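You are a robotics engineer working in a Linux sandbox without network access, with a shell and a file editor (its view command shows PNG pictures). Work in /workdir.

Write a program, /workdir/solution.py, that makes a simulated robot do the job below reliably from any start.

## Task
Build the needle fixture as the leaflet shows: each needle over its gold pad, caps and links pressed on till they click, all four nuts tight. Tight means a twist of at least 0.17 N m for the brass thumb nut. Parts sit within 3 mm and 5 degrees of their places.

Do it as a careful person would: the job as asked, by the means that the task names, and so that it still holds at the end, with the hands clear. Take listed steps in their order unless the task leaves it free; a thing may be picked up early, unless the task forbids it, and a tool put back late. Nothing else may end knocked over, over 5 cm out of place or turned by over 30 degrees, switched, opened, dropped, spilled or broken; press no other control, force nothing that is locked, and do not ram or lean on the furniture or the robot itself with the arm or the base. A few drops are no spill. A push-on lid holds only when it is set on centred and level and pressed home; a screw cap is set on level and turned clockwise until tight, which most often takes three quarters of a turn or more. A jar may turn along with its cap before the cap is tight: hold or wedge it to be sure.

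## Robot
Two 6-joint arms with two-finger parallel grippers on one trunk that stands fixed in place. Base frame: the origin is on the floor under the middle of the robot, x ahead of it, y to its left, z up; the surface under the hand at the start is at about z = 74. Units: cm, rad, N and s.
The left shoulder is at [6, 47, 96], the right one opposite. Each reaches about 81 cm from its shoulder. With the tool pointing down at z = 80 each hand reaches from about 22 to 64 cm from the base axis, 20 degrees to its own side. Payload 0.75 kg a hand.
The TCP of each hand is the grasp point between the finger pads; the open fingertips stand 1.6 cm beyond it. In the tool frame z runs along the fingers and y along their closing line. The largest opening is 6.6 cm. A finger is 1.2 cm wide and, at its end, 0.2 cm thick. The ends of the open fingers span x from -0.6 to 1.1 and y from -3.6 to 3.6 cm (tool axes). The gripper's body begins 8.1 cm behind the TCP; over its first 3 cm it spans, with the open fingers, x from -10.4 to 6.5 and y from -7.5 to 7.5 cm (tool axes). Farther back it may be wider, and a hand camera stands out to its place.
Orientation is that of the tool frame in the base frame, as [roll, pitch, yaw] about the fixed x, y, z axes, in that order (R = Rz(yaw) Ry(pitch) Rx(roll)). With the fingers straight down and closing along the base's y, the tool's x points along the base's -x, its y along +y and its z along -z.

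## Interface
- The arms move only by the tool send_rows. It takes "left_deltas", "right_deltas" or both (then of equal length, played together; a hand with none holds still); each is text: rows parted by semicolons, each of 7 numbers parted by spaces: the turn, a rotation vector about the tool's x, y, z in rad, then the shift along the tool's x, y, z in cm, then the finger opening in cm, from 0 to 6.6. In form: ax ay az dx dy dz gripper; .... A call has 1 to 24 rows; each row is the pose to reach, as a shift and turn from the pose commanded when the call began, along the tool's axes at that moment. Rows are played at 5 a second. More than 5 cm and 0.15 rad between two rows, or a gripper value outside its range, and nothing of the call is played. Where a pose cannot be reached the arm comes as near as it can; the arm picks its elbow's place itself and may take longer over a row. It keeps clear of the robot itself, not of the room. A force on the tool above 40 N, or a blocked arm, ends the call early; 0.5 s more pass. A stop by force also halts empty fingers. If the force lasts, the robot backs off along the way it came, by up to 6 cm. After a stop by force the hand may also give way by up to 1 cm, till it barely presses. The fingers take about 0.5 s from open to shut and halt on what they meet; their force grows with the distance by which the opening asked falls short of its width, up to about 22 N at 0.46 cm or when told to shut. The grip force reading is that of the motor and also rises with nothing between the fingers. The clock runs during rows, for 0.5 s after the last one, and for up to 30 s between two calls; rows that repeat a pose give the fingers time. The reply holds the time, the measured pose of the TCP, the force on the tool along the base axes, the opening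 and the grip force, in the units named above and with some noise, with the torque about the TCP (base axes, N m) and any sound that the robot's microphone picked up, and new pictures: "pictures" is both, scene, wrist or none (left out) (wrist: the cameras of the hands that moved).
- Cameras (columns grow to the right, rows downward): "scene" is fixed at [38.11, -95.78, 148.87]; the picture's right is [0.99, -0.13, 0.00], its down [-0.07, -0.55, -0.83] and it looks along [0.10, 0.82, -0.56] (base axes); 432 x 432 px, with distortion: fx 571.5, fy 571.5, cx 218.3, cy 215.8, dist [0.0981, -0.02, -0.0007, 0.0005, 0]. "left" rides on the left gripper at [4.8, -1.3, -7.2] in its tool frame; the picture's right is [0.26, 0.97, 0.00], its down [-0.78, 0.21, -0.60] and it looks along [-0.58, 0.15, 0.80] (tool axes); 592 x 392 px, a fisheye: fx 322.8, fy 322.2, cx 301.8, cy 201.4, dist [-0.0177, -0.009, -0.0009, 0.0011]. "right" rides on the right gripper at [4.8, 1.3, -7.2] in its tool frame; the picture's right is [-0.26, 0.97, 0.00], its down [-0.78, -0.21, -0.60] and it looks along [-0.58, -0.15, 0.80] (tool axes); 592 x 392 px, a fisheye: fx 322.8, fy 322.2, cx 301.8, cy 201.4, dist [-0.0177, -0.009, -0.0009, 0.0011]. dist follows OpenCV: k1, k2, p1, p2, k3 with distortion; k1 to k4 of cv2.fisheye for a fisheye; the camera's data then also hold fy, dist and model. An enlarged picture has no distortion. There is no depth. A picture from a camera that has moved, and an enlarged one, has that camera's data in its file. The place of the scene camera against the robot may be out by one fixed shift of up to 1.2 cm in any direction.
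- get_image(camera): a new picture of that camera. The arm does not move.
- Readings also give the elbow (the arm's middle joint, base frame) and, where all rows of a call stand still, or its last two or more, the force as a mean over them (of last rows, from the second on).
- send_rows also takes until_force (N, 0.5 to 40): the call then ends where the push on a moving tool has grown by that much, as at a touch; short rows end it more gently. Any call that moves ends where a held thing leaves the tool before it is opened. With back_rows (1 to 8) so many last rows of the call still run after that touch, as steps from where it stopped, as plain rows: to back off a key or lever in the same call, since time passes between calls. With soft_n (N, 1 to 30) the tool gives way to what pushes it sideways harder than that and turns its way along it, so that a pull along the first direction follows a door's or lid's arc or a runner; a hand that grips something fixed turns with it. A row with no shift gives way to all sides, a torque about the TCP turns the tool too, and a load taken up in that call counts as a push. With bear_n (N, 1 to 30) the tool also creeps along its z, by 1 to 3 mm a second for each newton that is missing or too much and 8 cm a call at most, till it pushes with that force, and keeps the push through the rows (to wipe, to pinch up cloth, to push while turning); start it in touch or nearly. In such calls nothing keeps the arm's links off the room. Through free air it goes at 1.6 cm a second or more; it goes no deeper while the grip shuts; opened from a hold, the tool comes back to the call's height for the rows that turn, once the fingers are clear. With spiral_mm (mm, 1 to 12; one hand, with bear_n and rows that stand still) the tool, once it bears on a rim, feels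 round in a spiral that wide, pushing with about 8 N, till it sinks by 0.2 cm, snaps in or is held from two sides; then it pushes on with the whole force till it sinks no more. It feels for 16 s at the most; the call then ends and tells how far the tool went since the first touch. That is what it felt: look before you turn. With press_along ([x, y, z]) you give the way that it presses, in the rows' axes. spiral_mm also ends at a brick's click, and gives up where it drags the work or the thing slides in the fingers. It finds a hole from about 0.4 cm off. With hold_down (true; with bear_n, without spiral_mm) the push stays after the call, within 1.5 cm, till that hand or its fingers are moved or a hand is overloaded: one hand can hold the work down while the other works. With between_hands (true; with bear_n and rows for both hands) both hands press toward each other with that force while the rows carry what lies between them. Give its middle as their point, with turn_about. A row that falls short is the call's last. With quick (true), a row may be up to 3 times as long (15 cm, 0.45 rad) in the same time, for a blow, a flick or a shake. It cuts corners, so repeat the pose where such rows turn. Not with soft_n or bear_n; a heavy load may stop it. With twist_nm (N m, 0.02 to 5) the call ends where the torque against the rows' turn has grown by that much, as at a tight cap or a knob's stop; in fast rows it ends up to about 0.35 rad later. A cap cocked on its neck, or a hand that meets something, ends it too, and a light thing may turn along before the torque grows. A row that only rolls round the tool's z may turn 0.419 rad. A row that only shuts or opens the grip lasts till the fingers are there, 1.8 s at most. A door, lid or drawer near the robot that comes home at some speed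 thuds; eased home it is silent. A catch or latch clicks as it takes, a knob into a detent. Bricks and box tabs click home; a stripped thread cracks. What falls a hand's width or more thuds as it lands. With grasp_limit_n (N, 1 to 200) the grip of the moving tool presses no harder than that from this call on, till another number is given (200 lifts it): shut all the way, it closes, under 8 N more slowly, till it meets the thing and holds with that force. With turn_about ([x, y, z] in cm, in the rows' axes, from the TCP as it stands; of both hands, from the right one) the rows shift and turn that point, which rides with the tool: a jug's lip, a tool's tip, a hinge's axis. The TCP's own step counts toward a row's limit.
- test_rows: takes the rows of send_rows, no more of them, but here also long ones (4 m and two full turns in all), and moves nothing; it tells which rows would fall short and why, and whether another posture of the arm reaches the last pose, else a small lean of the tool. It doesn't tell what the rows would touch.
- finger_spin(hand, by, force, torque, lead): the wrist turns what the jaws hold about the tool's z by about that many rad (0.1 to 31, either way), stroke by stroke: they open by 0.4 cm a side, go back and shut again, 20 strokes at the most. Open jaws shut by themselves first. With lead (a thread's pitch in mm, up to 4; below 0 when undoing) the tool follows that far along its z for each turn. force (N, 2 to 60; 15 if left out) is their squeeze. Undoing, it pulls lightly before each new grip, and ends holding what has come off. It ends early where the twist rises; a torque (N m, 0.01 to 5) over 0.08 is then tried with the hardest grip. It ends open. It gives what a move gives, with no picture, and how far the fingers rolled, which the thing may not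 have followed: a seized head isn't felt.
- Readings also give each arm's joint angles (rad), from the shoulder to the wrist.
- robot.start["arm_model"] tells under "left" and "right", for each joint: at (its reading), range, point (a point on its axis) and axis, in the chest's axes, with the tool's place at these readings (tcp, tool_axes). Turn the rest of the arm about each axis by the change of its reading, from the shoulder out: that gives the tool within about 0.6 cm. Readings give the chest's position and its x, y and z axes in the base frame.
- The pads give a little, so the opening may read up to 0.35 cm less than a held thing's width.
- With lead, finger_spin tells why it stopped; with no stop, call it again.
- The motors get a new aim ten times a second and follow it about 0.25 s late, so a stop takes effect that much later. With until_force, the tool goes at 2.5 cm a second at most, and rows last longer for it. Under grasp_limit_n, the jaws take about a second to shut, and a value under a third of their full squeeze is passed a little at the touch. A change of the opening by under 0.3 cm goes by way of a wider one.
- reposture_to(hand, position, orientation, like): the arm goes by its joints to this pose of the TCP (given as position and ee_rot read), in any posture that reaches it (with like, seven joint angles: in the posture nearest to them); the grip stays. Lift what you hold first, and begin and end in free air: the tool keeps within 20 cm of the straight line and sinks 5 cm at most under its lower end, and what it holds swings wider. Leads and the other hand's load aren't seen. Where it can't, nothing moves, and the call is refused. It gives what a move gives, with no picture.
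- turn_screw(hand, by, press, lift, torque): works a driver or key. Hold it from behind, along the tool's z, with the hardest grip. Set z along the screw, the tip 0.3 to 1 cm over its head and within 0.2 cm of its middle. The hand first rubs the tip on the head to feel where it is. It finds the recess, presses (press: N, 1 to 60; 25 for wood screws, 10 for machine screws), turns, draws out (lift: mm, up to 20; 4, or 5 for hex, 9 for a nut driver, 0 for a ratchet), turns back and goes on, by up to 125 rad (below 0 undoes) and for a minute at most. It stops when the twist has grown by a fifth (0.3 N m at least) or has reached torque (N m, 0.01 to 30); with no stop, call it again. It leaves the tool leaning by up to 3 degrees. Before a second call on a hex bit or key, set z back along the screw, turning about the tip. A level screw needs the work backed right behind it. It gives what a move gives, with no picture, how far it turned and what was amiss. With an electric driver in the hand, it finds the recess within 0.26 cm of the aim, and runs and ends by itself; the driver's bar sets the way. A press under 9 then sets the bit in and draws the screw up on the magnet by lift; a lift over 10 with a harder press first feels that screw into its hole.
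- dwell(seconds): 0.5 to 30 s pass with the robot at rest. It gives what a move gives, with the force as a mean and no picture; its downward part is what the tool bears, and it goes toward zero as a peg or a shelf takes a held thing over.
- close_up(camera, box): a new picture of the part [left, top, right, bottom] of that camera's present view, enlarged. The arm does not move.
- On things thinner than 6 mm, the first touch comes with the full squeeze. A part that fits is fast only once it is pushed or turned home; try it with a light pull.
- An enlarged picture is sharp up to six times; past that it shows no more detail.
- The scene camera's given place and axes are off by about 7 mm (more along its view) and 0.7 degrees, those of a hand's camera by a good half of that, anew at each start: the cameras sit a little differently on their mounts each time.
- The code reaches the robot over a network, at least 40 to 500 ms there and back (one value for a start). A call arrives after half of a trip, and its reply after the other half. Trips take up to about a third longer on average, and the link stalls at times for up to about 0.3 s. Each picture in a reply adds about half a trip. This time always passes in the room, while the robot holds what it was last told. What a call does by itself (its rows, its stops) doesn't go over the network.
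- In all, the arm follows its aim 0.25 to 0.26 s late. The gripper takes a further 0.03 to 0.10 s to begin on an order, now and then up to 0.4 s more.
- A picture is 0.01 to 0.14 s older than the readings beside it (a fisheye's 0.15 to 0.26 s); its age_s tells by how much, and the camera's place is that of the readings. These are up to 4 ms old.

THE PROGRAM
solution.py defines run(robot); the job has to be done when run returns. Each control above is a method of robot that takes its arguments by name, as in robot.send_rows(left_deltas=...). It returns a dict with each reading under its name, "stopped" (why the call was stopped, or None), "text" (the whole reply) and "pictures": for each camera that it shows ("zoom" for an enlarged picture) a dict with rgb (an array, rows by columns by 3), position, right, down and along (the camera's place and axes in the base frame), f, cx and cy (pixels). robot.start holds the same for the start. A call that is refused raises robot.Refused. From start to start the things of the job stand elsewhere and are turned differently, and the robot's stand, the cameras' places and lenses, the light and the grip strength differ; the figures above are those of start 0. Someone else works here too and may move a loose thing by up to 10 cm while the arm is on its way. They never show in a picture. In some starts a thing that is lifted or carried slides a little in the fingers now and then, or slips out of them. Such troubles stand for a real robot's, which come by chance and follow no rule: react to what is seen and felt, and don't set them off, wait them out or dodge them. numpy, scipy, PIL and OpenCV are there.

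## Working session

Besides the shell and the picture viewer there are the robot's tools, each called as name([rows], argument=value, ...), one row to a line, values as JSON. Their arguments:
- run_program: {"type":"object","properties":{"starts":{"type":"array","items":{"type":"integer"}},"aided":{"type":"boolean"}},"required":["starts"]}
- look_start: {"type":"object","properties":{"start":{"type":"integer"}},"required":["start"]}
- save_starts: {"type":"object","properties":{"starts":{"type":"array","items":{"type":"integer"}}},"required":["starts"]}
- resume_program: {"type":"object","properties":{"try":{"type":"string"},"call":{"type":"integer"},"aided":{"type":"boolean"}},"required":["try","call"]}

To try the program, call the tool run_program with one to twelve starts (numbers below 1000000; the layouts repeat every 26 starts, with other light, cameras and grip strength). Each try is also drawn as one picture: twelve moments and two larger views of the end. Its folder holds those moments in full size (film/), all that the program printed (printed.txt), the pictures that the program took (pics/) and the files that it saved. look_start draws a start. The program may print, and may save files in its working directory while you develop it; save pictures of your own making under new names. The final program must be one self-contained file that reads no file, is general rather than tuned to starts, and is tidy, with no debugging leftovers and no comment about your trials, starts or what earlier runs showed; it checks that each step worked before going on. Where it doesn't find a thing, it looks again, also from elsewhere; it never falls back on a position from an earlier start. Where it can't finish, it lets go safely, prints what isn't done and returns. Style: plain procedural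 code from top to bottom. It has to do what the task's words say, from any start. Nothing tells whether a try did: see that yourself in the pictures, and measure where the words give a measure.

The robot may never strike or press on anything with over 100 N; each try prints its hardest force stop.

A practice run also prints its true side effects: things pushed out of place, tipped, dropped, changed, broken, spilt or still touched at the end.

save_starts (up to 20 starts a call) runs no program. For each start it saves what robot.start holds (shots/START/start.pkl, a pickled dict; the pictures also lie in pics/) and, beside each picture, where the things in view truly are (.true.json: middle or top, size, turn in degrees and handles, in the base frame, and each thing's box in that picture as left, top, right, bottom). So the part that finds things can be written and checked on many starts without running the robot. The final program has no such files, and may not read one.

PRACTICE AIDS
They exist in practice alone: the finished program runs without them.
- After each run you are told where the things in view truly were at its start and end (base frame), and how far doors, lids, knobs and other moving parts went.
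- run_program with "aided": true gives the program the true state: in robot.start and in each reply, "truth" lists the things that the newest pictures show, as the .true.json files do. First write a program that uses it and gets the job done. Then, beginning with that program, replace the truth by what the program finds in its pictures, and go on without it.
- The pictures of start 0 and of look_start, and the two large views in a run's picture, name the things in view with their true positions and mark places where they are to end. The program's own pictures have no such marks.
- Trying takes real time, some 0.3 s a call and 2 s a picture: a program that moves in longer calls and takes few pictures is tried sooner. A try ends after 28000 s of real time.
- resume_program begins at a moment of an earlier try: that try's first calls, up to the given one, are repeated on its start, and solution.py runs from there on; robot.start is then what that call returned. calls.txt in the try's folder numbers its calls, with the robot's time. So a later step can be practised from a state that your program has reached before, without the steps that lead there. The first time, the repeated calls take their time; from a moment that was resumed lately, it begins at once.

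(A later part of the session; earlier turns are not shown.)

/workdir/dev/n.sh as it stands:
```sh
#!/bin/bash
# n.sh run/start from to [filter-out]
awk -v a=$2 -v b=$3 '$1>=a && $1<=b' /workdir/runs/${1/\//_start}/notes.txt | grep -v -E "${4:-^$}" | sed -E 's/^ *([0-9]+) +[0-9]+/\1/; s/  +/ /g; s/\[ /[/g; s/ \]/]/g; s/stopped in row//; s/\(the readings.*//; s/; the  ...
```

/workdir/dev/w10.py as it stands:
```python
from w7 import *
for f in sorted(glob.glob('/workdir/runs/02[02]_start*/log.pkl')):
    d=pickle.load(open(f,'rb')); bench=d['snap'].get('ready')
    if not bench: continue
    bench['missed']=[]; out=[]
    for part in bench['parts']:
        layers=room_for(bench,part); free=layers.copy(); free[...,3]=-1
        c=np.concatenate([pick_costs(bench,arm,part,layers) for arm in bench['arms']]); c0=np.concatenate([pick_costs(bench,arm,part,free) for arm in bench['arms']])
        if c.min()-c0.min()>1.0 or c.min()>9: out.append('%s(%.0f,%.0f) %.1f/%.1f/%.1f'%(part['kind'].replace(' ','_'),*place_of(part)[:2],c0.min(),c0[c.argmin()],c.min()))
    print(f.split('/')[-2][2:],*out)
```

```bash
cd /workdir; cat src/30_camera.py src/45_start.py src/80_drag.py
```

```text
# ---------------------------------------------------------------- pictures

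def project(view, points):
    """Pixels of points given in the frame in which view["frame"] is the camera."""
    T = view["frame"]
    X = (np.atleast_2d(points) - T[:3, 3]) @ T[:3, :3]
    if view.get("model") == "fisheye":
        radius = np.hypot(X[:, 0], X[:, 1]) + 1e-9
        angle = np.arctan2(radius, X[:, 2])
        bent = np.polyval(np.r_[view["dist"][::-1], 1], np.minimum(angle, 1.3) ** 2) * angle
        plane = X[:, :2] * (bent / radius)[:, None]
    else:
        plane = X[:, :2] / np.maximum(X[:, 2:], 1e-3)
    return plane * [view["f"], view.get("fy", view["f"])] + [view["cx"], view["cy"]]


def seen_from(view, T):
    return dict(view, frame=T)


def inside(view, pixels, border=4):
    height, width = view["rgb"].shape[:2]
    return (pixels.min(axis=-1) > border) & (pixels[..., 0] < width - border) & (pixels[..., 1] < height - border)


def sample(image, pixels):
    pixels = np.clip(pixels, -1e4, 1e4).astype(np.float32)
    return cv2.remap(image, pixels[..., 0], pixels[..., 1], cv2.INTER_LINEAR, borderMode=cv2.BORDER_REPLICATE)


def look(robot, arm, points=None, least=50):
    """A picture from the hand's camera, enlarged to hold the given points."""
    if points is None:
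        picture = robot.get_image(camera=arm["side"])["pictures"][arm["side"]]
    else:
        pixels = project(dict(arm["lens"], frame=true_camera(arm, arm["q"])), points)
        size = np.array(arm["size"])
        pixels = np.clip(pixels, 0, size)
        half = np.clip(np.ptp(pixels, axis=0).max() / 2, least, size.min() / 2 - 1)
        middle = np.clip((pixels.min(axis=0) + pixels.max(axis=0)) / 2, half, size - half)
        box = np.r_[middle - half, middle + half].round().astype(int).tolist()
        picture = robot.close_up(camera=arm["side"], box=box)["pictures"]["zoom"]
    read = picture_frame(picture)
    if len(arm["mounts"]) < 8:
        arm["mounts"].append(inv(forward(arm, arm["q"])[0]) @ read)
        arm["mount"] = frame(np.median([T[:3, 3] for T in arm["mounts"]], axis=0),
                             squared_up(sum(T[:3, :3] for T in arm["mounts"])))
    arm["q"] = read_joints(arm, read @ inv(arm["mount"]), arm["q"])
    return new_view(picture, arm, true_camera(arm, arm["q"]))


def new_view(picture, arm, camera):
    view = {key: picture[key] for key in ("rgb", "f", "fy", "cx", "cy", "dist", "model") if key in picture}
    view.update(read=picture_frame(picture), q=arm["q"], frame=camera, tip=arm["tip"], width=arm["width"])
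    view["clear"] = clear_of_fingers(view)
    return view


def finger_points(points, side, width):
    return np.array(points) * [1, side, 1] + [0, side * width / 2, 0]


def clear_of_fingers(view):
    """For each pixel, the angle to the nearest finger or border of the picture."""
    mask = np.zeros(view["rgb"].shape[:2], np.uint8)
    own = seen_from(view, inv(view["tip"]))
    for side in (-1, 1):
        for hull in FINGER_HULLS:
            corners = finger_points(hull, side, view["width"])
            cloud = corners[:, None] + np.linspace(0, 1, 6)[:, None, None, None] * (corners - corners[:, None])
            pixels = np.clip(project(own, cloud.reshape(-1, 3)), -4000, 4000)
            cv2.fillConvexPoly(mask, cv2.convexHull(pixels.astype(np.int32)), 1)
    mask[[0, -1]] = mask[:, [0, -1]] = 1
    return cv2.distanceTransform(1 - mask, cv2.DIST_L2, 3) / view["f"]


def shown(view, pixels, margin=0.012):
    return sample(view["clear"], pixels if pixels.ndim == 3 else pixels[None]).reshape(pixels.shape[:-1]) > margin


def softened(view, blur):
    return cv2.GaussianBlur(view["rgb"].astype(np.float32), (0, 0), blur)


def cut_out(view, centre, radius, scale):
    """The view turned to centre and cut to radius around it, at scale pixels a cm."""
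    eye = view["frame"][:3, 3]
    distance = np.linalg.norm(centre - eye)
    along = (centre - eye) / distance
    down = np.cross(along, view["frame"][:3, 0])
    down /= np.linalg.norm(down)
    half = int(radius * scale)
    cut = {"frame": frame(eye, np.c_[np.cross(down, along), down, along]), "f": scale * distance, "cx": half, "cy": half}
    v, u = np.mgrid[-half:half + 1, -half:half + 1] / scale
    pixels = project(view, apply(cut["frame"], np.c_[u.ravel(), v.ravel(), np.full(u.size, distance)]))
    pixels = pixels.reshape(u.shape + (2,))
    shrink = np.linalg.norm(pixels[half, half + 1] - pixels[half, half])
    cut["rgb"] = sample(softened(view, 0.3 + 0.4 * shrink), pixels)
    cut["clear"] = sample(view["clear"], pixels)
    cut["clear"][[0, -1]] = cut["clear"][:, [0, -1]] = 0
    return dict(cut, smooth=softened(cut, 0.7), least=view.get("least", 0.8))


def from_above(view, low, high, z, scale):
    """The picture laid on the level plane at z; rows run along x and columns along y."""
    x, y = np.meshgrid(np.arange(low[0], high[0], 1 / scale), np.arange(low[1], high[1], 1 / scale), indexing="ij")
    pixels = project(view, np.c_[x.ravel(), y.ravel(), np.full(x.size, z)]).reshape(x.shape + (2,))
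    return sample(view["rgb"], pixels), pixels


def line(a, b, spacing=0.15, trim=0.06):
    """Points along an edge, each with its direction."""
    a, b = np.array(a, float), np.array(b, float)
    length = np.linalg.norm(b - a)
    t = np.linspace(trim / length, 1 - trim / length, max(2, int(length / spacing)))[:, None]
    return np.c_[a + (b - a) * t, np.tile((b - a) / length, (len(t), 1))]


def find_edges(view, edges, reach):
    """For each model point, the best edge in the picture within reach pixels across it."""
    pixels = project(view, edges[:, :3])
    along = project(view, edges[:, :3] + 0.01 * edges[:, 3:]) - pixels
    along /= np.linalg.norm(along, axis=1, keepdims=True) + 1e-12
    across = np.c_[-along[:, 1], along[:, 0]]
    offsets = np.arange(-reach - 2, reach + 2.1, 0.5)
    spots = pixels[:, None] + offsets[:, None] * across[:, None]
    profile = sum(sample(view["smooth"], spots + k * along[:, None]) for k in (-1.5, 0, 1.5)) / 3
    slope = np.linalg.norm(profile[:, 4:] - profile[:, :-4], axis=2) / np.sqrt(40 + profile[:, 2:-2].mean(axis=2))
    offsets, middle = offsets[3:-3], slope[:, 1:-1]
    peak = (middle >= slope[:, 2:]) & (middle > slope[:, :-2])
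    best = (np.sqrt(middle) * peak * np.exp(-0.5 * (offsets / reach) ** 2)).argmax(axis=1)
    rows = np.arange(len(best))
    before, top, after = slope[rows, best], slope[rows, best + 1], slope[rows, best + 2]
    offset = offsets[best] + 0.25 * (after - before) / (2 * top - before - after + 1e-6) * peak[rows, best]
    found = peak[rows, best] & (top > EDGE_SLOPE) & inside(view, pixels)
    return pixels + offset[:, None] * across, across, found


# ---------------------------------------------------------------- getting about

def heading_to(arm, point):
    offset = np.asarray(point)[:2] - arm["points"][1, :2]
    return np.arctan2(offset[1], offset[0])


def reach_to(arm, point):
    return np.linalg.norm(np.asarray(point)[:2] - arm["points"][1, :2])


def viewpoint(arm, target, distance, ahead, lean=0.0, turn=0.0, roll=0.0):
    """The fingertips' frame from which the camera sees target so far off, at an angle ahead of the fingers."""
    hand = hand_frame((0, 0, 0), heading_to(arm, target) + turn, lean) @ frame(R=rot([roll, 0, 0]))
    camera = inv(arm["tip"])[:3, 3]
    way = np.array([-np.sin(ahead), -camera[1] / 10, np.cos(ahead)])
    return shifted(hand, target - hand[:3, :3] @ (camera + distance * way))


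def straight_path(arm, q, tip):
    """Joint angles along the straight line from where q puts the fingertips to the frame tip."""
    start, path = true_tip(arm, q), []
    step = frame_step(inv(start) @ tip)
    count = int(max(np.linalg.norm(step[:3]) / 2.5, np.linalg.norm(step[3:]) / 0.2)) + 1
    for t in np.linspace(0, 1, count + 1)[1:]:
        q = joints_for(arm, blend(start, tip, t), q)
        if margin_of(arm, q) < -0.25:
            raise RuntimeError("out of the %s arm's reach" % arm["side"])
        path.append(q)
    return path


def glide(robot, arm, tip, stride=2.5, grip=None):
    follow(robot, arm, straight_path(arm, arm["q"], tip), stride, grip)


def lifted(tip):
    return raised(tip, max(0.0, CARRY - tip[2, 3]))


def move_over(robot, arm, tip, grip=None):
    """Goes up, across and down to tip."""
    path = straight_path(arm, arm["q"], lifted(true_tip(arm)))
    if arm["adrift"]:
        follow(robot, arm, path)
        take_command(robot, arm, arm["q"])
        path = [arm["q"]]
    ends = [path[-1], joints_for(arm, lifted(tip))]
    if ends[1] is None:
        raise RuntimeError("out of the %s arm's reach" % arm["side"])
    for t in np.linspace(0, 1, int(np.abs(ends[1] - ends[0]).max() / 0.5) + 2)[1:-1]:
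        q = ends[0] + t * (ends[1] - ends[0])
        higher = joints_for(arm, lifted(true_tip(arm, q)), q)
        path.append(higher if margin_of(arm, higher) > 0 else q)
    follow(robot, arm, path + [ends[1]] + straight_path(arm, ends[1], tip), 4.0, grip)


def home_of(arm):
    place = np.array([28, 38 * arm["sign"], 98])
    return hand_frame(place, heading_to(arm, place))


def send_home(robot, arms):
    for arm in arms:
        if np.linalg.norm((true_tip(arm) - home_of(arm))[:3, 3]) > 5:
            move_over(robot, arm, home_of(arm))
            arm["adrift"] = True


def call_on(robot, bench, arm):
    """Gets the other arm out of this one's way."""
    send_home(robot, [other for other in bench["arms"] if other is not arm])
    return arm


def nearest_arm(bench, point):
    return min(bench["arms"], key=lambda arm: reach_to(arm, point))


def view_from(robot, arm, target, distance, ahead, lean=0.0, turn=0.0, roll=0.0):
    """Takes the camera to a viewpoint, leaning further if it is out of reach."""
    for more in np.radians([0, 8, 16, 24, 32, 40, 48]):
        tip = viewpoint(arm, target, distance, ahead, lean + more, turn, roll)
        tip = lifted(tip)
        if margin_of(arm, joints_for(arm, tip)) > 0.02:
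            move_over(robot, arm, tip, OPEN)
            return True
    return False


# ---------------------------------------------------------------- finding the base, and each arm's errors

def start_view(robot, arm):
    picture = robot.start["pictures"][arm["side"]]
    return new_view(picture, arm, picture_frame(picture))


def add_sight(bench, arm, view, rough=False):
    sight = sight_plate(view, bench["plate"], rough)
    if sight is not None:
        arm["sights"].append(dict(sight, plate=bench["plate"]))
    return sight


def locate_base(robot, bench, arm, guess):
    """Finds the base near guess by its colour and then by its dots."""
    for distance, lean, turn in ((36, 0.0, 0.0), (32, 0.3, -0.4), (40, 0.2, 0.4)):
        if not view_from(robot, arm, guess, distance, 0.55, lean, turn):
            continue
        plate = find_plate([look(robot, arm)])
        if plate is None:
            continue
        guess = plate[:3, 3]
        view = look(robot, arm, plate_corners(plate))
        for turn in np.radians([0, 15, -15, 180, 90, -90]):
            sight = sight_plate(view, plate @ frame(R=rot_z(turn)), rough=True)
            if sight is not None:
                seen = view["frame"] @ inv(sight["frame"])
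                bench["plate"] = flat_frame(seen[0, 3], seen[1, 3], PLATE_TOP, yaw_of(seen))
                arm["sights"].append(dict(sight, plate=bench["plate"]))
                refit(bench, arm, True)
                return True
    return False


def calibrate(robot, bench, arm, move_plate, count):
    """Looks at the base from several sides and fits the arm's errors to what is seen; gives the views that counted."""
    views = []
    for pose in CALIBRATION_VIEWS:
        if len(views) < count and view_from(robot, arm, bench["plate"][:3, 3], *pose):
            view = look(robot, arm, plate_corners(bench["plate"], -1.0))
            if add_sight(bench, arm, view, rough=len(arm["sights"]) < 3) or add_sight(bench, arm, view, rough=True):
                views.append(view)
                refit(bench, arm, move_plate)
    return views


def look_down(robot, arm, target, turn=0.0):
    """A wide picture of the table round target, or None if the arm can't get over it."""
    target = np.r_[target[:2], TABLE]
    if not view_from(robot, arm, target, 34, 0.33, 0.0, turn):
        return None
    return dict(look(robot, arm, [target], least=140), target=target)


# ---------------------------------------------------------------- bringing the base into reach

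def upright_reach(arm, toward):
    """How far from its shoulder the arm can turn a nut."""
    heading, radii = heading_to(arm, toward), np.arange(45, 65, 0.1)
    tips = np.tile(hand_frame((0, 0, PLATE_TOP + 4.3), heading), (len(radii), 1, 1))
    tips[:, :2, 3] = arm["points"][1, :2] + radii[:, None] * [np.cos(heading), np.sin(heading)]
    return radii[margin_of(arm, rough_joints(arm, tips)) > 0.06].max()


def out_of_reach(bench, plate):
    """By how much the worst of the base's places lies beyond the better arm's reach."""
    places = apply(plate, [(*at, 0) for at in STUDS + PINS + SOCKETS])[:, :2]
    return np.min([np.linalg.norm(places - arm["points"][1, :2], axis=1) - arm["reach"] for arm in bench["arms"]], axis=0).max()


def fits_from_afar(bench):
    """Whether the next part is one of the two wide ones, and a leaning hand can lay it on the base as that stands."""
    step = STEPS[len(bench["fitted"])]
    return step[0] in ("nest", "board") and any(fitting_costs(bench, arm, step, bench["plate"]).min() < 7 for arm in bench["arms"])


def dragged(plate, handle, shift):
    """The base's frame once a point of it is drawn on by a small shift; the rest trails behind."""
    at = apply(plate, handle)
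    lever = (at - plate[:3, 3]) / np.linalg.norm(handle)
    return frame(at + shift, rot_z(np.cross(lever, shift)[2] / 18)) @ frame(-at) @ plate


def swept_by(plates):
    swept = np.zeros(MAP_SIZE, np.uint8)
    for plate in plates:
        cv2.fillConvexPoly(swept, np.transpose(cells_of(plate_corners(plate))[::-1]).astype(np.int32), 1)
    return swept > 0


def handle_for(bench, arm):
    """The frame and the grips of the corner socket on the arm's side, or of the link once that covers it."""
    for part in bench["fitted"]:
        if "link" in part["kind"] and part["goal"][1, 3] * arm["sign"] > 0:
            return part["goal"], grips_for(part["kind"])
    return flat_frame(*SOCKETS[0 if arm["sign"] > 0 else -1], 0), grips_for("socket")


def room_round(bench, handle, parts):
    """The obstacles round a handle, without the handle itself."""
    base = {"solids": [solid for solid in BASE["solids"] if solid[:2] != tuple(handle[:2, 3])]}
    fitted = on_base(dict(bench, fitted=[part for part in bench["fitted"] if part["goal"] is not handle]), bench["plate"])[1:]
    return obstacles([(base, bench["plate"])] + fitted + shapes_of(parts), bench["clutter"])


def pull_costs(arm, handle, grips, plates, layers):
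    """For each grip its cost, least with a finger behind the handle, and through how many of the frames it can pull."""
    tips = np.tile(plates[0] @ handle @ grips["frame"], (len(plates), 1, 1, 1))
    shifts = ((np.array(plates) - plates[0]) @ handle)[:, :3, 3]
    tips[..., :3, 3] += shifts[:, None]
    counts = np.cumprod(margin_of(arm, rough_joints(arm, tips)) > 0.03, axis=0).sum(axis=0)
    across = 1 - np.abs(tips[0, :, :3, 1] @ shifts[1])
    costs = hand_costs(arm, tips[0], grips, layers) + grips["cost"] + 5 * across + 2 * (counts < len(plates))
    return np.where(counts >= min(6, len(plates)), costs, np.inf), counts


def plan_drag(bench):
    """The best straight pull on a corner of the base: its cost, the arm and the base's frames on the way."""
    passable = bench["free"].astype(np.uint8)
    passable[max(0, bench["front edge"] - int(3.0 / CELL)):bench["front edge"]] = 1
    room = cv2.distanceTransform(passable, cv2.DIST_L2, 5) * CELL
    footprints = [heights(shapes_of([part])) > 0 for part in bench["parts"]]
    ways = [(np.inf, None, None)]
    for arm in bench["arms"]:
        handle, grips = handle_for(bench, arm)
        layers = room_round(bench, handle, [])
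        for angle in np.radians(np.arange(-10, 100, 4)):
            plates, way = [bench["plate"]], np.array([-np.cos(angle), arm["sign"] * np.sin(angle), 0])
            while len(plates) < 36 and out_of_reach(bench, plates[-1]) > -1.2:
                plates.append(dragged(plates[-1], handle[:3, 3], way))
            effort = pull_costs(arm, handle, grips, plates, layers)[0].min()
            while out_of_reach(bench, plates[-1]) < -0.3:
                fresh = swept_by(plates) & ~swept_by(plates[:1])
                near = widened(fresh, 1.0) > 0
                turn = abs(yaw_of(inv(bench["first plate"]) @ plates[-1]))
                cost = (effort + 0.15 * len(plates) + 4 * max(0.0, 1.2 + out_of_reach(bench, plates[-1]))
                        + 40 * max(0.0, turn - 0.35) + sum((near & footprint).any() for footprint in footprints)
                        + 5 * max(0.0, 1.5 - room[fresh].min()) + 3 * CELL ** 2 * (room[fresh] == 0).sum())
                ways.append((cost, arm, plates))
                plates = plates[:-1]
    return min(ways, key=lambda way: way[0])


def find_base(robot, bench, arm, guess):
    """Finds the base anew, near guess first."""
    TAG[0] = "base"  #D
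    call_on(robot, bench, arm)
    if not any(locate_base(robot, bench, arm, guess + shift) for shift in ([0, 0, 0], [0, -15, 0], [0, 15, 0])):
        raise LookupError("the base is not to be found")
    bench.update({"planned plate": bench["plate"], "base lost": False})


def bring_base(robot, bench):
    """Clears one part out of the base's way or, once the way is clear, draws the base into reach."""
    cost, arm, plates = plan_drag(bench)
    if not np.isfinite(cost):
        raise LookupError("the base can't be brought into reach")
    bench["planned plate"], bench["reserved"] = plates[-1], widened(swept_by(plates), 1.0) > 0
    in_way = [part for part in bench["parts"] if (bench["reserved"] & (heights(shapes_of([part])) > 0)).any()]
    note("drag plan %.1f" % cost, arm["side"], len(plates), plates[-1][:2, 3].round(1), "%.0f" % np.degrees(yaw_of(plates[-1])), [part["kind"] for part in in_way])  #D
    if in_way:
        relay(robot, bench, max(in_way, key=lambda part: radius_of(SHAPES[part["kind"]])))
        return
    TAG[0] = "drag"  #D
    handle, grips = handle_for(bench, arm)
    costs, counts = pull_costs(arm, handle, grips, plates, room_round(bench, handle, bench["parts"]))
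    if not np.isfinite(costs.min()):
        corner = (plates[0] @ handle)[:3, 3]
        relay(robot, bench, min(bench["parts"], key=lambda part: np.linalg.norm(place_of(part) - corner)))
        return
    grip, plates = grips[costs.argmin()], plates[:counts[costs.argmin()]]
    note("  pull", len(plates), "cost %.1f" % costs.min(), "lean %.0f" % np.degrees(np.pi - lean_of(grip["frame"])), "along %.2f" % abs((plates[0] @ handle @ grip["frame"])[:3, 1] @ ((plates[1] - plates[0]) @ handle)[:3, 3]))  #D
    call_on(robot, bench, arm)
    move_over(robot, arm, vantage(arm, plates[0] @ handle @ grip["frame"], 8.0, 0.0), OPEN)
    _, seen = sight_base(robot, bench, arm, apply(plates[0], handle[:3, 3] * [0.6, 0.7, 0]))
    if np.linalg.norm(((seen - plates[0]) @ handle)[:3, 3]) > 1.5:
        return
    if not close_on(robot, arm, bench["plate"] @ handle @ grip["frame"], grip):
        raise RuntimeError("the fingers didn't get hold of the base")
    end = shifted(true_tip(arm), ((plates[-1] - plates[0]) @ handle)[:3, 3] - [0, 0, 0.3])
    bench["base lost"] = True
    try:
        glide(robot, arm, shifted(blend(true_tip(arm), end, 0.1), [0, 0, -0.25]), 0.7)
        for lag in (0.0, 1.0):
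            glide(robot, arm, shifted(end, lag * miss_of(arm, end) * [1, 1, 0]), 0.7)
            note("  dragged", miss_of(arm, end).round(2), st(arm))  #D
        glide(robot, arm, true_tip(arm))
    finally:
        bench["plate"] = shifted(plates[-1], -miss_of(arm, end) * [1, 1, 0])
        bench["reserved"] = np.zeros(MAP_SIZE, bool)
        let_go(robot, arm, grip["opening"])
    find_base(robot, bench, arm, bench["plate"][:3, 3])
    calibrate(robot, bench, arm, True, 3)
    note("base at", bench["plate"][:2, 3].round(1), "%.0f" % np.degrees(yaw_of(bench["plate"])), "out %.1f" % out_of_reach(bench, bench["plate"]))  #D
```

```bash
cd /workdir; cat src/50_shapes.py
```

```text
# ---------------------------------------------------------------- shapes

def circle(x, y, z, radius):
    angle = np.linspace(0, 2 * np.pi, int(np.clip(radius * 40, 4, 48)), endpoint=False)
    return np.c_[x + radius * np.cos(angle), y + radius * np.sin(angle), z + 0 * angle,
                 -np.sin(angle), np.cos(angle), 0 * angle]


def rectangle(x, y, z, half_x, half_y):
    corners = [(x + i * half_x, y + j * half_y, z) for i, j in ((1, 1), (-1, 1), (-1, -1), (1, -1), (1, 1))]
    return np.concatenate([line(a, b, 0.25, 0.1) for a, b in zip(corners, corners[1:])])


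@cache
def outline(mark):
    return circle(*mark) if len(mark) == 4 else rectangle(*mark)


def solid_edges(solid, eye):
    x, y, bottom, top, *size = solid
    if len(size) == 1:
        toward = np.arctan2(eye[1] - y, eye[0] - x)
        spread = np.arccos(min(1.0, size[0] / (np.hypot(eye[0] - x, eye[1] - y) + 1e-9)))
        posts = [(x + size[0] * np.cos(a), y + size[0] * np.sin(a)) for a in (toward + spread, toward - spread)]
    else:
        posts = [(x + i * size[0], y + j * size[1]) for i in (-1, 1) for j in (-1, 1)]
    side_on = np.hypot(eye[0] - x, eye[1] - y) / np.linalg.norm(eye - [x, y, top])
    edges = [line((*post, bottom), (*post, top), 0.15 / side_on, 0.1) for post in posts if (top - bottom) * side_on > 0.3]
    return np.concatenate(edges + [outline((x, y, z, *size)) for z in (top, bottom)])


def hidden(points, eye, solids, grow=-0.02):
    """Which points lie behind or in one of the solids, seen from eye."""
    way = eye - points
    way[np.abs(way) < 1e-9] = 1e-9
    out = np.zeros(len(points), bool)
    for x, y, bottom, top, *size in solids:
        at = points - [x, y, (bottom + top) / 2]
        half = np.array([size[0], size[-1], (top - bottom) / 2]) + grow
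        ends = np.array([(-half - at) / way, (half - at) / way])
        enter, leave = ends.min(axis=0).max(axis=1), ends.max(axis=0).min(axis=1)
        if len(size) == 1:
            a, b = (way[:, :2] ** 2).sum(axis=1), (way[:, :2] * at[:, :2]).sum(axis=1)
            root = np.sqrt(np.maximum(b * b - a * ((at[:, :2] ** 2).sum(axis=1) - half[0] ** 2), 0))
            enter, leave = np.maximum(enter, (-b - root) / a), np.minimum(leave, (-b + root) / a)
        out |= np.maximum(enter, 0) < leave
    return out


def edges_from(shape, pose, eye):
    """Points with directions on those edges of a shape at pose that can be seen from eye."""
    eye = apply(inv(pose), eye)
    edges = np.concatenate([solid_edges(solid, eye) for solid in shape["solids"]]
                           + [outline(mark) for mark in shape["marks"]])
    edges = edges[~hidden(edges[:, :3], eye, shape["solids"])]
    return np.c_[apply(pose, edges[:, :3]), edges[:, 3:] @ pose[:3, :3].T]


@cache
def filling(solid, share, spacing):
    """Points that fill the inner share of a solid."""
    x, y, bottom, top, *size = solid
    half = np.array([size[0], size[-1], (top - bottom) / 2]) * share
    points = np.stack(np.meshgrid(*[np.linspace(-h, h, int(2 * h / spacing) + 2) for h in half]), axis=3).reshape(-1, 3)
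    if len(size) == 1:
        points[:, :2] *= np.minimum(1, half[0] / (np.linalg.norm(points[:, :2], axis=1, keepdims=True) + 1e-9))
    return points + [x, y, (bottom + top) / 2]


def body_of(shape, spacing=0.4):
    return np.concatenate([filling(solid, 1.0, spacing) for solid in shape["solids"]])


def core_of(shape):
    """Points that show in the shape's own colour from any side."""
    bulky = [solid for solid in shape["solids"] if solid[-1] > 0.25]
    return np.concatenate([filling(solid, 0.7, 1.0) for solid in bulky])


def middle_of(shape):
    body = body_of(shape, 20.0)
    return (body.min(axis=0) + body.max(axis=0)) / 2


def radius_of(shape):
    return np.linalg.norm(body_of(shape) - middle_of(shape), axis=1).max()


def run_on(shape, pose, edges):
    """The shape's lengthwise edges drawn on past its ends, where none should show."""
    axis, ends = pose[:3, 0], body_of(shape)[:, 0]
    long = edges[np.abs(edges[:, 3:] @ axis) > 0.999]
    moved = np.concatenate([long + np.r_[way * 0.4 * np.ptp(ends) * axis, 0, 0, 0] for way in (-1, 1)])
    along = (moved[:, :3] - pose[:3, 3]) @ axis
    return moved[((along < ends.min() - 0.3) | (along > ends.max() + 0.3)) & (shape["period"] > 0)]


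def resting(shape, rest):
    """The shape's pose as it lies on or over the table, its middle over the origin."""
    T = frame(R=rot([0, rest[1], 0]) @ rot([rest[0], 0, 0]))
    middle = apply(T, middle_of(shape))
    return shifted(T, [-middle[0], -middle[1], TABLE + rest[2] - apply(T, body_of(shape))[:, 2].min()])


# ---------------------------------------------------------------- a shape's place in pictures

def likeness(image, colour):
    """From 1 where the picture has that colour to 0 where it clearly has not; black is judged against what is round it."""
    red, green, blue = np.log(image.astype(np.float32) + 10).transpose(2, 0, 1)
    bright = np.maximum(np.maximum(red, green), blue)
    if colour == "black":
        bright -= max(0.0, np.percentile(bright, 70) - 5.0)
    values = (red - green, blue - green, bright)
    off = sum(np.abs(np.clip(value, low, high) - value) for value, (low, high) in zip(values, COLOURS[colour]))
    return np.clip(1 - off / 0.12, 0, 1)


def edge_field(image):
    """Each pixel's edge as a vector at twice its angle, of a length that saturates at 1."""
    level = np.sqrt(cv2.GaussianBlur(image.astype(np.float32), (0, 0), 0.6) + 20)
    du, dv = cv2.Sobel(level, -1, 1, 0), cv2.Sobel(level, -1, 0, 1)
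    field = np.dstack([(du * du - dv * dv).sum(axis=2), 2 * (du * dv).sum(axis=2)])
    strength = np.linalg.norm(field, axis=2, keepdims=True)
    return field / (strength + (1.0 + 2.0 * np.sqrt(np.percentile(strength, 30))) ** 2)


def doubled(directions):
    """What edge_field shows along lines that run in these directions."""
    angle = 2 * np.arctan2(directions[:, 1], directions[:, 0])
    return -np.c_[np.cos(angle), np.sin(angle)]


def balanced(expected):
    """Weights that add up to 1 and keep edges of one direction from outvoting the rest."""
    weights = np.exp(6 * (expected @ expected.T - 1)).sum(axis=1) ** -0.7
    return weights / weights.sum()


def evidence(view, colour):
    """Edges and colour in one picture, blank where fingers are."""
    layers = np.dstack([edge_field(view["rgb"]), likeness(view["rgb"], colour) - 0.5])
    return (layers * (view["clear"] > 0.008)[..., None]).astype(np.float32)


def spot(view, shape, rest, centre, radius):
    """Likely poses of a shape that rests so, within radius of centre, each with a score."""
    pose = resting(shape, rest)
    edges = edges_from(shape, pose, np.array([0.01, 0.01, 1000.0]))
    blanks = run_on(shape, pose, edges)
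    scale = np.clip(32 / radius_of(shape), 5, 8)
    half = int(radius_of(shape) * scale) + 2
    low = np.asarray(centre)[:2] - radius - half / scale
    _, pixels = from_above(view, low, low + 2 * (radius + half / scale), np.median(edges[:, 2]), scale)
    shrink = np.median(np.linalg.norm(np.diff(pixels[::8], axis=1), axis=2))
    flat = {"rgb": sample(softened(view, 0.4 * shrink), pixels), "clear": sample(view["clear"], pixels)}
    layers = cv2.GaussianBlur(evidence(flat, shape["colour"]), (0, 0), 0.7)
    rows, columns = np.nonzero(layers[half:-half, half:-half, 2] > 0.2)
    if len(rows) < 12:
        return []
    first = np.maximum([rows.min() - half, columns.min() - half], 0)
    layers = layers[first[0]:rows.max() + 3 * half, first[1]:columns.max() + 3 * half]
    size = [fft.next_fast_len(n, real=True) for n in layers.shape[:2]]
    spectrum = fft.rfft2(layers.transpose(2, 0, 1), size)
    period = shape["period"] if rest[0] % np.pi == 0 and rest[1] % np.pi == 0 else 2 * np.pi
    score = np.zeros(np.subtract(layers.shape[:2], 2 * half), np.float32)
    turn = score.copy()
    core, weights = apply(pose, core_of(shape)), balanced(doubled(edges[:, 3:]))
    for yaw in np.linspace(0, period, int(period * radius_of(shape) * scale / 2.2) + 1, endpoint=False):
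        R, kernel = rot_z(yaw), np.zeros((2 * half + 1, 2 * half + 1, 3), np.float32)
        expected = np.c_[doubled((edges[:, 3:] @ R.T)[:, 1::-1]), np.zeros(len(edges))]
        for points, values in ((edges[:, :3], expected * weights[:, None]), (core, np.array([0, 0, 0.3 / len(core)]))):
            i, j = half - np.round((points @ R.T)[:, :2] * scale).astype(int).T
            np.add.at(kernel, (i, j), values)
        match = fft.irfft2((spectrum * fft.rfft2(kernel.transpose(2, 0, 1), size)).sum(axis=0), size)
        match = match[2 * half:len(layers), 2 * half:layers.shape[1]]
        turn[match > score] = yaw
        score = np.maximum(score, match)
    found = []
    for i, j in np.argwhere((score == cv2.dilate(score, np.ones((7, 7)))) & (score > 0.38)):
        R = rot_z(turn[i, j])
        spots = ((blanks[:, :3] @ R.T)[:, :2] * scale + [i + half, j + half])[:, ::-1]
        found.append((score[i, j] - running_on(layers, spots, (blanks[:, 3:] @ R.T)[:, 1::-1]),
                      flat_frame(*(low + (first + [i, j] + half) / scale), 0, turn[i, j]) @ pose))
    return found


def running_on(layers, pixels, directions):
    """The penalty for edges of the shape's colour that show along these blank lines."""
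    if not len(pixels):
        return 0.0
    seen = sample(layers, pixels[None])[0]
    coloured = np.clip(0.25 + 2.5 * (seen[:, 2] > -0.2).mean(), 0, 1)
    return 0.5 * coloured * max(0.0, (seen[:, :2] * doubled(directions)).sum(axis=1).mean())


def pixel_motion(view, points, centre):
    """Pixels of points, and how they move with a shift and a turn about centre."""
    pixels = project(view, points)
    by_shift = np.stack([project(view, points + 1e-3 * e) - pixels for e in np.eye(3)], axis=2) / 1e-3
    return pixels, np.concatenate([by_shift, np.cross((points - centre)[:, None], by_shift)], axis=2)


def nudged(pose, centre, step):
    R = rot(step[3:])
    return frame(centre + R @ (pose[:3, 3] - centre) + step[:3], R @ pose[:3, :3])


def agreement(cut, layers, shape, pose, steps):
    """How well edges and colour agree with the shape at each of some steps away from pose."""
    centre = apply(pose, middle_of(shape))
    edges = edges_from(shape, pose, cut["frame"][:3, 3])
    pixels, motion = pixel_motion(cut, np.r_[edges[:, :3], apply(pose, core_of(shape))], centre)
    count = len(edges)
    expected = doubled((motion[:count, :, :3] @ edges[:, 3:, None])[..., 0])
    seen = sample(layers, pixels + (steps @ motion.reshape(-1, 6).T).reshape(len(steps), -1, 2))
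    clear = shown(cut, pixels, 0.008)
    weights = balanced(expected)
    return ((seen[:, :count, :2] * expected).sum(axis=2) @ weights / max(clear[:count] @ weights, cut["least"]),
            seen[:, count:, 2].sum(axis=1) / max(clear[count:].sum(), 0.4 * (len(pixels) - count)) + 0.5)


def hunt(cuts, shape, pose, spread, blurs=(3.0, 3.0, 2.0, 1.2, 1.2, 0.6), count=250):
    """A random search that closes in on the pose that agrees best; spread may be a matrix."""
    root = np.diag(spread) if np.ndim(spread) == 1 else spread
    for blur in blurs:
        steps = RANDOM.normal(size=(count, len(root))) @ root
        steps[0] = 0
        score = 0
        for cut in cuts:
            if blur not in cut:
                cut[blur] = cv2.GaussianBlur(cut["layers"], (0, 0), blur)
            edges, colour = agreement(cut, cut[blur], shape, pose, steps)
            score = score + edges + 0.25 * colour
        best = steps[np.argsort(-score)[:count // 14]]
        step = best[:count // 40].mean(axis=0)
        pose = nudged(pose, apply(pose, middle_of(shape)), step)
        root = np.linalg.qr(np.r_[(best - step) / np.sqrt(len(best)), 0.3 * root], mode="r")
    return pose


def fit(cuts, shape, pose, prior, spread, reaches=(5, 3, 2, 2)):
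    """Lays the shape's edges on those of the pictures, within spread of the pose prior; spread may be a matrix."""
    middle, root = middle_of(shape), np.diag(spread) if np.ndim(spread) == 1 else spread
    for reach in reaches:
        centre = apply(pose, middle)
        off = np.r_[centre - apply(prior, middle), rot_vector(pose[:3, :3] @ prior[:3, :3].T)] @ np.linalg.pinv(root)
        rows, gaps = [], []
        for cut in cuts:
            edges = edges_from(shape, pose, cut["frame"][:3, 3])
            found_at, across, found = find_edges(cut, edges, reach)
            pixels, motion = pixel_motion(cut, edges[:, :3], centre)
            found &= shown(cut, pixels, 0.008)
            rows.append((across[:, None] @ motion)[found, 0] @ root.T)
            gaps.append(((found_at - pixels) * across).sum(axis=1)[found])
        rows, gaps, step = np.concatenate(rows), np.concatenate(gaps), np.zeros(len(root))
        for _ in range(4):
            weight = 2.0 / np.sqrt((1 + ((gaps - rows @ step) / (reach / 4)) ** 2) * (1 + len(gaps) / len(cuts)))
            step = np.linalg.lstsq(np.r_[rows * weight[:, None], np.eye(len(root))], np.r_[gaps * weight, -off], rcond=None)[0]
        pose = nudged(pose, centre, step @ root)
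    return pose


def cuts_around(views, shape, pose, extra, scale):
    cuts = [cut_out(view, apply(pose, middle_of(shape)), radius_of(shape) + extra, scale) for view in views]
    return [dict(cut, layers=evidence(cut, shape["colour"])) for cut in cuts]


def rate(cuts, shape, pose):
    """The share of the shape's edges, and of its colour, that the pictures show."""
    return np.mean([agreement(cut, cut["layers"], shape, pose, np.zeros((1, 6))) for cut in cuts], axis=0)[:, 0]


def merit_of(views, kind, pose):
    """How sure it is that a part lies at pose: its edges and colour show, end where it ends, and it is borne."""
    shape = SHAPES[kind]
    cuts = cuts_around(views, shape, pose, 0.8 * radius_of(shape), np.clip(100 / radius_of(shape), 18, 30))
    shares = np.array([rate([cut], shape, pose) for cut in cuts])
    merit = shares[:, 0].mean() - 0.8 * max(0.0, 0.5 - shares[:, 1].max())
    for cut in cuts:
        blanks = run_on(shape, pose, edges_from(shape, pose, cut["frame"][:3, 3]))
        pixels = project(cut, blanks[:, :3])
        merit -= running_on(cut["layers"], pixels, project(cut, blanks[:, :3] + 0.01 * blanks[:, 3:]) - pixels) / len(cuts)
    lowest = apply(pose, body_of(shape))[:, 2].min() - TABLE
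    steep = abs(pose[2, 0]) - 0.72 if "arm" in kind else 0.0
    return merit - 0.2 * max(0.0, -0.5 - lowest, lowest - 5.5, 5 * steep)


def rolled(pose, angle):
    """A needle arm's pose turned about its bar."""
    return pose @ frame((0, 0, 0.44), rot([angle, 0, 0])) @ frame((0, 0, -0.44))


def wrong_way_up(view, shape, pose):
    """Whether the view shows a needle on an arm's upper face, or none on its lower face."""
    root = shape["solids"][2][0]
    way = apply(inv(pose), view["frame"][:3, 3]) - [root, 0, 0.44]
    x, y = np.mgrid[-1.3:0.11:0.05, -0.12:0.13:0.04].reshape(2, -1)
    pixels = project(view, apply(pose, np.c_[root + x, y, np.full(x.size, 0.44 + 0.42 * np.sign(way[2]))]))
    if abs(way[2]) < 0.7 * np.linalg.norm(way) or not shown(view, pixels).all():
        return False
    level = np.log(sample(softened(view, 0.04 * view["f"] / np.linalg.norm(way)), pixels[None])[0] + 10.0)
    blotch = np.percentile(np.abs(level - np.median(level, axis=0)).max(axis=1)[x > -0.15], 70)
    note("    blotch %.2f up %.2f" % (blotch, way[2] / np.linalg.norm(way)))  #D
    return blotch > 0.2 if way[2] > 0 else blotch < 0.1


def best_of(cuts, shape, poses):
    return max(poses, key=lambda pose: rate(cuts, shape, pose) @ [1, 0.3])


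def make_out(views, kind, guesses, slack, depth=0.0, tilt=0.0):
    """The pose of a part that agrees best with the views, from some guesses."""
    shape = SHAPES[kind]
    scale = np.clip(75 / radius_of(shape), 14, 28)
    cuts = cuts_around(views, shape, guesses[0], 2.5 * slack + depth + 1.0, scale)
    turn = 0.08 if shape["period"] or lean_of(guesses[0]) > 0.3 else 0.0
    search = np.array([slack, slack, depth, tilt, tilt, turn])
    rough = best_of(cuts, shape, [hunt(cuts, shape, guess, search) for guess in guesses])
    cuts = cuts_around(views, shape, rough, 0.4, 1.6 * scale)
    return fit(cuts, shape, rough, guesses[0], search * [10, 10, 2, 2, 2, 5] + [0, 0, 0.07, 0.003, 0.003, 0])


def make_out_arm(views, kind, guess, rolls):
    """The same for a needle arm, which may lie at any height and slant and on any side."""
    shape = SHAPES[kind]
    middle = apply(guess, middle_of(shape))
    back = (views[0]["frame"][:3, 3] - middle) / (views[0]["frame"][2, 3] - middle[2])
    cuts = cuts_around(views, shape, guess, 3.0, 11)
    search = np.r_[np.diag([0.3, 0.3, 0.1, 0.2, 0.2, 0.08]), [np.r_[0.5 * back, 0, 0, 0]]]
    flipped = nudged(guess, middle, np.array([0, 0, 0, 0, 0, np.pi]))
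    starts = [shifted(pose, height * back) for pose in (guess, flipped) for height in (0.0, 1.0)]
    rough = best_of(cuts, shape, [hunt(cuts, shape, start, search) for start in starts])
    cuts = cuts_around(views, shape, rough, 1.6, 22)
    poses = []
    for angle in np.linspace(0, 2 * np.pi, rolls, endpoint=False):
        search = np.r_[np.diag([0.12, 0.12, 0.12, 0.03, 0.03, 0.02]), [np.r_[0, 0, 0, 0.25 * rough[:3, 0]]]]
        pose = hunt(cuts, shape, rolled(rough, angle), search, (3.0, 2.0, 1.2, 0.6))
        poses.append(fit(cuts, shape, pose, pose, np.array([1, 1, 1, 0.3, 0.3, 0.3])))
    doubts = [0.08 * sum(wrong_way_up(cut, shape, pose) for cut in cuts) - 0.02 * pose[2, 2] for pose in poses]
    return poses[np.argmax([rate(cuts, shape, pose) @ [1, 0.3] for pose in poses] - np.array(doubts))]
```

```bash
cd /workdir/dev; sed -i "s#runs/02\[02\]_start#runs/023_start#" w10.py; time python3 w10.py; for s in 15 16 17; do echo == $s; W=250 ./n.sh 023/$s 0 400 "dots|calibrated"; done
```

```text
3_start15 green_arm(49,18) 0.0/1.1/2.3
3_start16 nut(68,-25) 5.7/7.2/7.2
3_start17 nut(55,-39) 0.0/0.0/3.0 black_arm(49,-1) 6.5/7.3/8.8
3_start2 pillar(73,-29) 6.6/7.0/17.5 black_arm(60,10) 1.6/1.6/4.4
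3_start4 red_link(40,17) 6.7/7.0/7.9 green_arm(58,27) 0.9/1.2/2.0 black_arm(62,21) 6.3/6.3/8.8
3_start7 nut(71,-25) 6.2/7.3/10.4 green_arm(47,3) inf/inf/inf
3_start8 green_arm(62,14) 0.5/0.6/3.1
3_start9 green_arm(58,23) 12.7/12.9/12.9
== 15
89 inspect cap 0.66 -> 0.85 [32. 0. 74.8] lean 0
89 blotch 0.05 up 0.81
89 blotch 0.01 up 0.96
96 blotch 0.01 up 0.84
96 blotch 0.04 up 0.86
96 blotch 0.01 up -0.84
96 blotch 0.04 up -0.86
96 inspect red arm 0.81 -> 0.85 [55.7 17.3 76.] lean 1
96 blotch 0.03 up 0.92
96 blotch 0.02 up 0.83
100 blotch 0.01 up 0.87
100 blotch 0.16 up -0.76
100 blotch 0.01 up -0.87
100 blotch 0.14 up 0.74
100 inspect yellow arm 0.86 -> 0.85 [61.6 28.9 74.4] lean 9
100 blotch 0.02 up 0.92
100 blotch 0.02 up 0.96
104 blotch 0.02 up 0.95
104 blotch 0.02 up -0.95
104 inspect green arm 0.87 -> 0.86 [48.8 18.5 74.9] lean 8
104 blotch 0.04 up 0.83
104 blotch 0.03 up 0.97
104 blotch 0.05 up 0.81
104 blotch 0.01 up 0.96
104 blotch 0.27 up 0.89
104 blotch 0.47 up 0.93
104 blotch 0.26 up 0.91
104 blotch 0.18 up 0.98
104 blotch 0.13 up 0.94
108 blotch 0.01 up 0.98
108 blotch 0.01 up 0.72
108 blotch 0.19 up -0.77
108 blotch 0.01 up -0.99
108 blotch 0.01 up -0.72
108 blotch 0.20 up 0.75
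108 inspect black arm 0.65 -> 0.68 [40.7 6.5 75.2] lean 1
108 stock board:0.76 cap:0.69 cap:0.85 pillar:0.84 pillar:0.82 pillar:0.82 pillar:0.74 nut:0.81 nut:0.79 nut:0.75 nut:0.74 red_link:0.73 black_link:0.67 red_arm:0.85 yellow_arm:0.85 green_arm:0.86 black_arm:0.68
108 search nest 14
166 inspect nest 0.65 -> 0.70 [40.6 4.5 74.6] lean 0
== 16
85 blotch 0.03 up 0.79
85 blotch 0.01 up 0.95
92 blotch 0.01 up 0.89
92 blotch 0.07 up 0.87
92 blotch 0.01 up -0.89
92 blotch 0.07 up -0.87
92 inspect red arm 0.82 -> 0.84 [57.7 15.4 75.9] lean 2
92 blotch 0.01 up 0.96
92 blotch 0.02 up 0.89
96 blotch 0.03 up 0.92
96 blotch 0.86 up -0.71
96 blotch 0.03 up -0.92
96 blotch 0.89 up 0.71
96 inspect yellow arm 0.80 -> 0.81 [39.2 8.3 74.6] lean 10
96 blotch 0.02 up 0.91
96 blotch 0.02 up 0.76
100 blotch 0.01 up 0.84
100 blotch 0.01 up 0.88
100 blotch 0.01 up -0.84
100 blotch 0.01 up -0.88
100 inspect green arm 0.78 -> 0.83 [62.3 15.9 75.9] lean 0
100 blotch 0.13 up 0.84
100 blotch 0.06 up 0.80
100 blotch 0.02 up 0.93
100 blotch 0.02 up 0.70
100 blotch 0.03 up 0.79
100 blotch 0.01 up 0.95
100 blotch 0.09 up 0.87
100 blotch 0.06 up 0.99
100 blotch 0.43 up 0.76
104 blotch 0.03 up 0.88
104 blotch 0.03 up -0.88
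104 blotch 0.06 up -0.96
104 inspect black arm 0.65 -> 0.63 [47.4 14. 76.] lean 1
104 stock board:0.74 cap:0.72 cap:0.70 pillar:0.81 pillar:0.81 pillar:0.80 pillar:0.79 nut:0.82 nut:0.81 nut:0.76 nut:0.74 red_link:0.68 black_link:0.76 red_arm:0.84 yellow_arm:0.81 green_arm:0.83 black_arm:0.63
104 search nest 14
162 inspect nest 0.42 -> 0.50 [42.2 0.9 74.6] lean 0
162 search nest 14
== 17
89 inspect black link 0.65 -> 0.68 [39.3 -28.8 75.5] lean 0
89 blotch 0.01 up 0.87
89 blotch 0.02 up 0.75
96 blotch 0.04 up 0.87
96 blotch 0.03 up 0.77
96 blotch 0.04 up -0.88
96 blotch 0.03 up -0.78
96 inspect red arm 0.81 -> 0.81 [55.3 7.3 74.5] lean 8
96 blotch 0.02 up 0.96
96 blotch 0.01 up 0.82
103 blotch 0.01 up 0.80
103 blotch 0.02 up 0.79
103 blotch 0.05 up -0.71
103 blotch 0.01 up -0.80
103 blotch 0.02 up -0.79
103 blotch 0.05 up 0.71
103 inspect yellow arm 0.82 -> 0.84 [38.1 -11.4 74.5] lean 10
103 blotch 0.02 up 0.84
103 blotch 0.02 up 0.80
103 blotch 0.07 up 0.93
103 blotch 0.17 up 0.92
103 blotch 0.05 up 0.84
103 blotch 0.02 up 0.83
103 blotch 0.04 up 0.78
107 blotch 0.02 up 0.84
107 blotch 0.05 up 0.89
107 blotch 0.02 up -0.84
107 blotch 0.05 up -0.89
107 inspect green arm 0.72 -> 0.81 [56.2 -0.1 75.9] lean 1
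107 blotch 0.33 up 0.83
107 blotch 0.22 up 0.80
107 blotch 0.06 up 0.81
107 blotch 0.43 up 0.81
107 blotch 0.05 up 0.74
107 blotch 0.03 up 0.77
107 blotch 0.02 up 0.94
107 blotch 0.02 up 0.99
107 blotch 0.01 up 0.79
107 blotch 0.27 up 0.92
107 blotch 0.08 up 0.96
107 blotch 0.22 up 0.79
107 blotch 0.23 up 0.75
107 blotch 0.06 up 0.85
107 blotch 0.68 up 0.98
107 blotch 0.06 up 0.86
107 blotch 0.08 up 0.96
107 blotch 0.06 up 0.91
107 blotch 0.08 up 0.97
107 blotch 0.27 up 0.80
107 blotch 0.06 up 0.99
107 blotch 0.05 up 0.97
111 blotch 0.18 up 0.73
111 blotch 0.22 up 0.86
111 blotch 0.01 up 0.94
111 blotch 0.04 up 0.82
111 blotch 0.00 up -0.74
111 blotch 0.02 up -0.90
111 blotch 0.00 up -0.94
111 blotch 0.01 up -0.85
111 inspect black arm 0.38 -> 0.19 [65.8 -31.1 76.] lean 53
111 stock nest:0.73 board:0.92 cap:0.86 cap:0.82 pillar:0.90 pillar:0.89 pillar:0.87 pillar:0.77 nut:0.83 nut:0.83 nut:0.81 nut:0.81 red_link:0.72 black_link:0.68 red_arm:0.81 yellow_arm:0.84 green_arm:0.81
111 search black arm 14
159 blotch 0.86 up 0.78
159 blotch 0.45 up 0.88
159 blotch 0.04 up 0.96
159 blotch 0.07 up 0.87
159 blotch 0.06 up 0.97
159 blotch 0.20 up 0.74
159 blotch 0.23 up 0.80
159 blotch 0.11 up 0.87
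159 blotch 0.27 up 0.73
159 blotch 0.06 up 0.95
159 blotch 0.05 up 0.97
159 blotch 0.10 up 1.00
159 blotch 0.06 up 0.90
159 blotch 0.06 up 0.94
159 blotch 0.05 up 0.98
159 blotch 0.06 up 0.85
159 blotch 0.27 up 0.75
159 blotch 0.25 up 0.82
159 blotch 0.01 up 0.74
159 blotch 0.01 up 0.90
159 blotch 0.05 up 0.79
159 blotch 0.26 up 0.85
159 blotch 0.02 up 0.73
159 blotch 0.12 up 0.97
159 blotch 0.13 up 0.98
159 blotch 0.12 up 0.87
159 blotch 0.02 up 0.84
159 blotch 0.07 up 0.99
159 blotch 0.14 up -0.80
159 blotch 0.09 up 0.80
163 blotch 1.13 up -0.85
163 blotch 0.22 up -0.97
163 blotch 0.76 up 0.93
163 blotch 0.24 up 0.96
163 inspect black arm 0.57 -> 0.40 [66.3 -30.6 76.3] lean 122
163 blotch 0.01 up 0.89
163 blotch 0.03 up 0.77
163 blotch 0.30 up 0.86
163 blotch 0.33 up 0.91
163 blotch 0.26 up 0.74
163 blotch 0.35 up 0.89
163 blotch 0.44 up 0.89
163 blotch 0.10 up 0.97
163 blotch 0.12 up 0.99
163 blotch 0.13 up 0.76
163 blotch 0.09 up 0.90
163 blotch 0.03 up 0.96
163 blotch 0.40 up 0.90
167 blotch 0.49 up 0.99
167 blotch 0.54 up 0.82
167 blotch 0.32 up -0.97
167 blotch 0.36 up -0.76
167 inspect black arm 0.38 -> 0.32 [66.2 -8.4 76.3] lean 66
167 search black arm 14
215 blotch 0.07 up 0.90
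215 blotch 0.09 up 0.99
215 blotch 0.12 up 0.86
215 blotch 0.17 up 0.91
215 blotch 0.13 up 0.97
215 blotch 0.30 up 0.90
215 blotch 0.02 up 0.95
215 blotch 0.02 up 0.94
215 blotch 0.37 up 0.94
215 blotch 0.38 up 0.93
215 blotch 0.04 up 1.00
215 blotch 0.08 up 0.97
215 blotch 0.10 up 0.90
215 blotch 0.01 up 0.99
215 blotch 0.08 up 0.92
215 blotch 0.07 up 0.98
215 blotch 0.15 up 0.99
215 blotch 0.34 up 0.94
215 blotch 0.01 up 0.73
215 blotch 0.39 up 0.93
215 blotch 0.37 up 0.92
215 blotch 0.04 up 0.97
215 blotch 0.04 up 0.95
215 blotch 0.01 up 1.00
215 blotch 0.12 up -0.75
219 blotch 0.07 up -0.86
219 blotch 0.01 up -0.96
219 blotch 0.07 up 0.89
219 blotch 0.02 up 0.79
219 inspect black arm 0.52 -> 0.51 [49.1 -1. 75.] lean 86/workdir/dev/w10.py:9: RuntimeWarning: invalid value encountered in scalar subtract
  if c.min()-c0.min()>1.0 or c.min()>9: out.append('%s(%.0f,%.0f) %.1f/%.1f/%.1f'%(part['kind'].replace(' ','_'),*place_of(part)[:2],c0.min(),c0[c.argmin()],c.min()))

real	1m4.661s
user	0m59.734s
sys	0m3.687s
```

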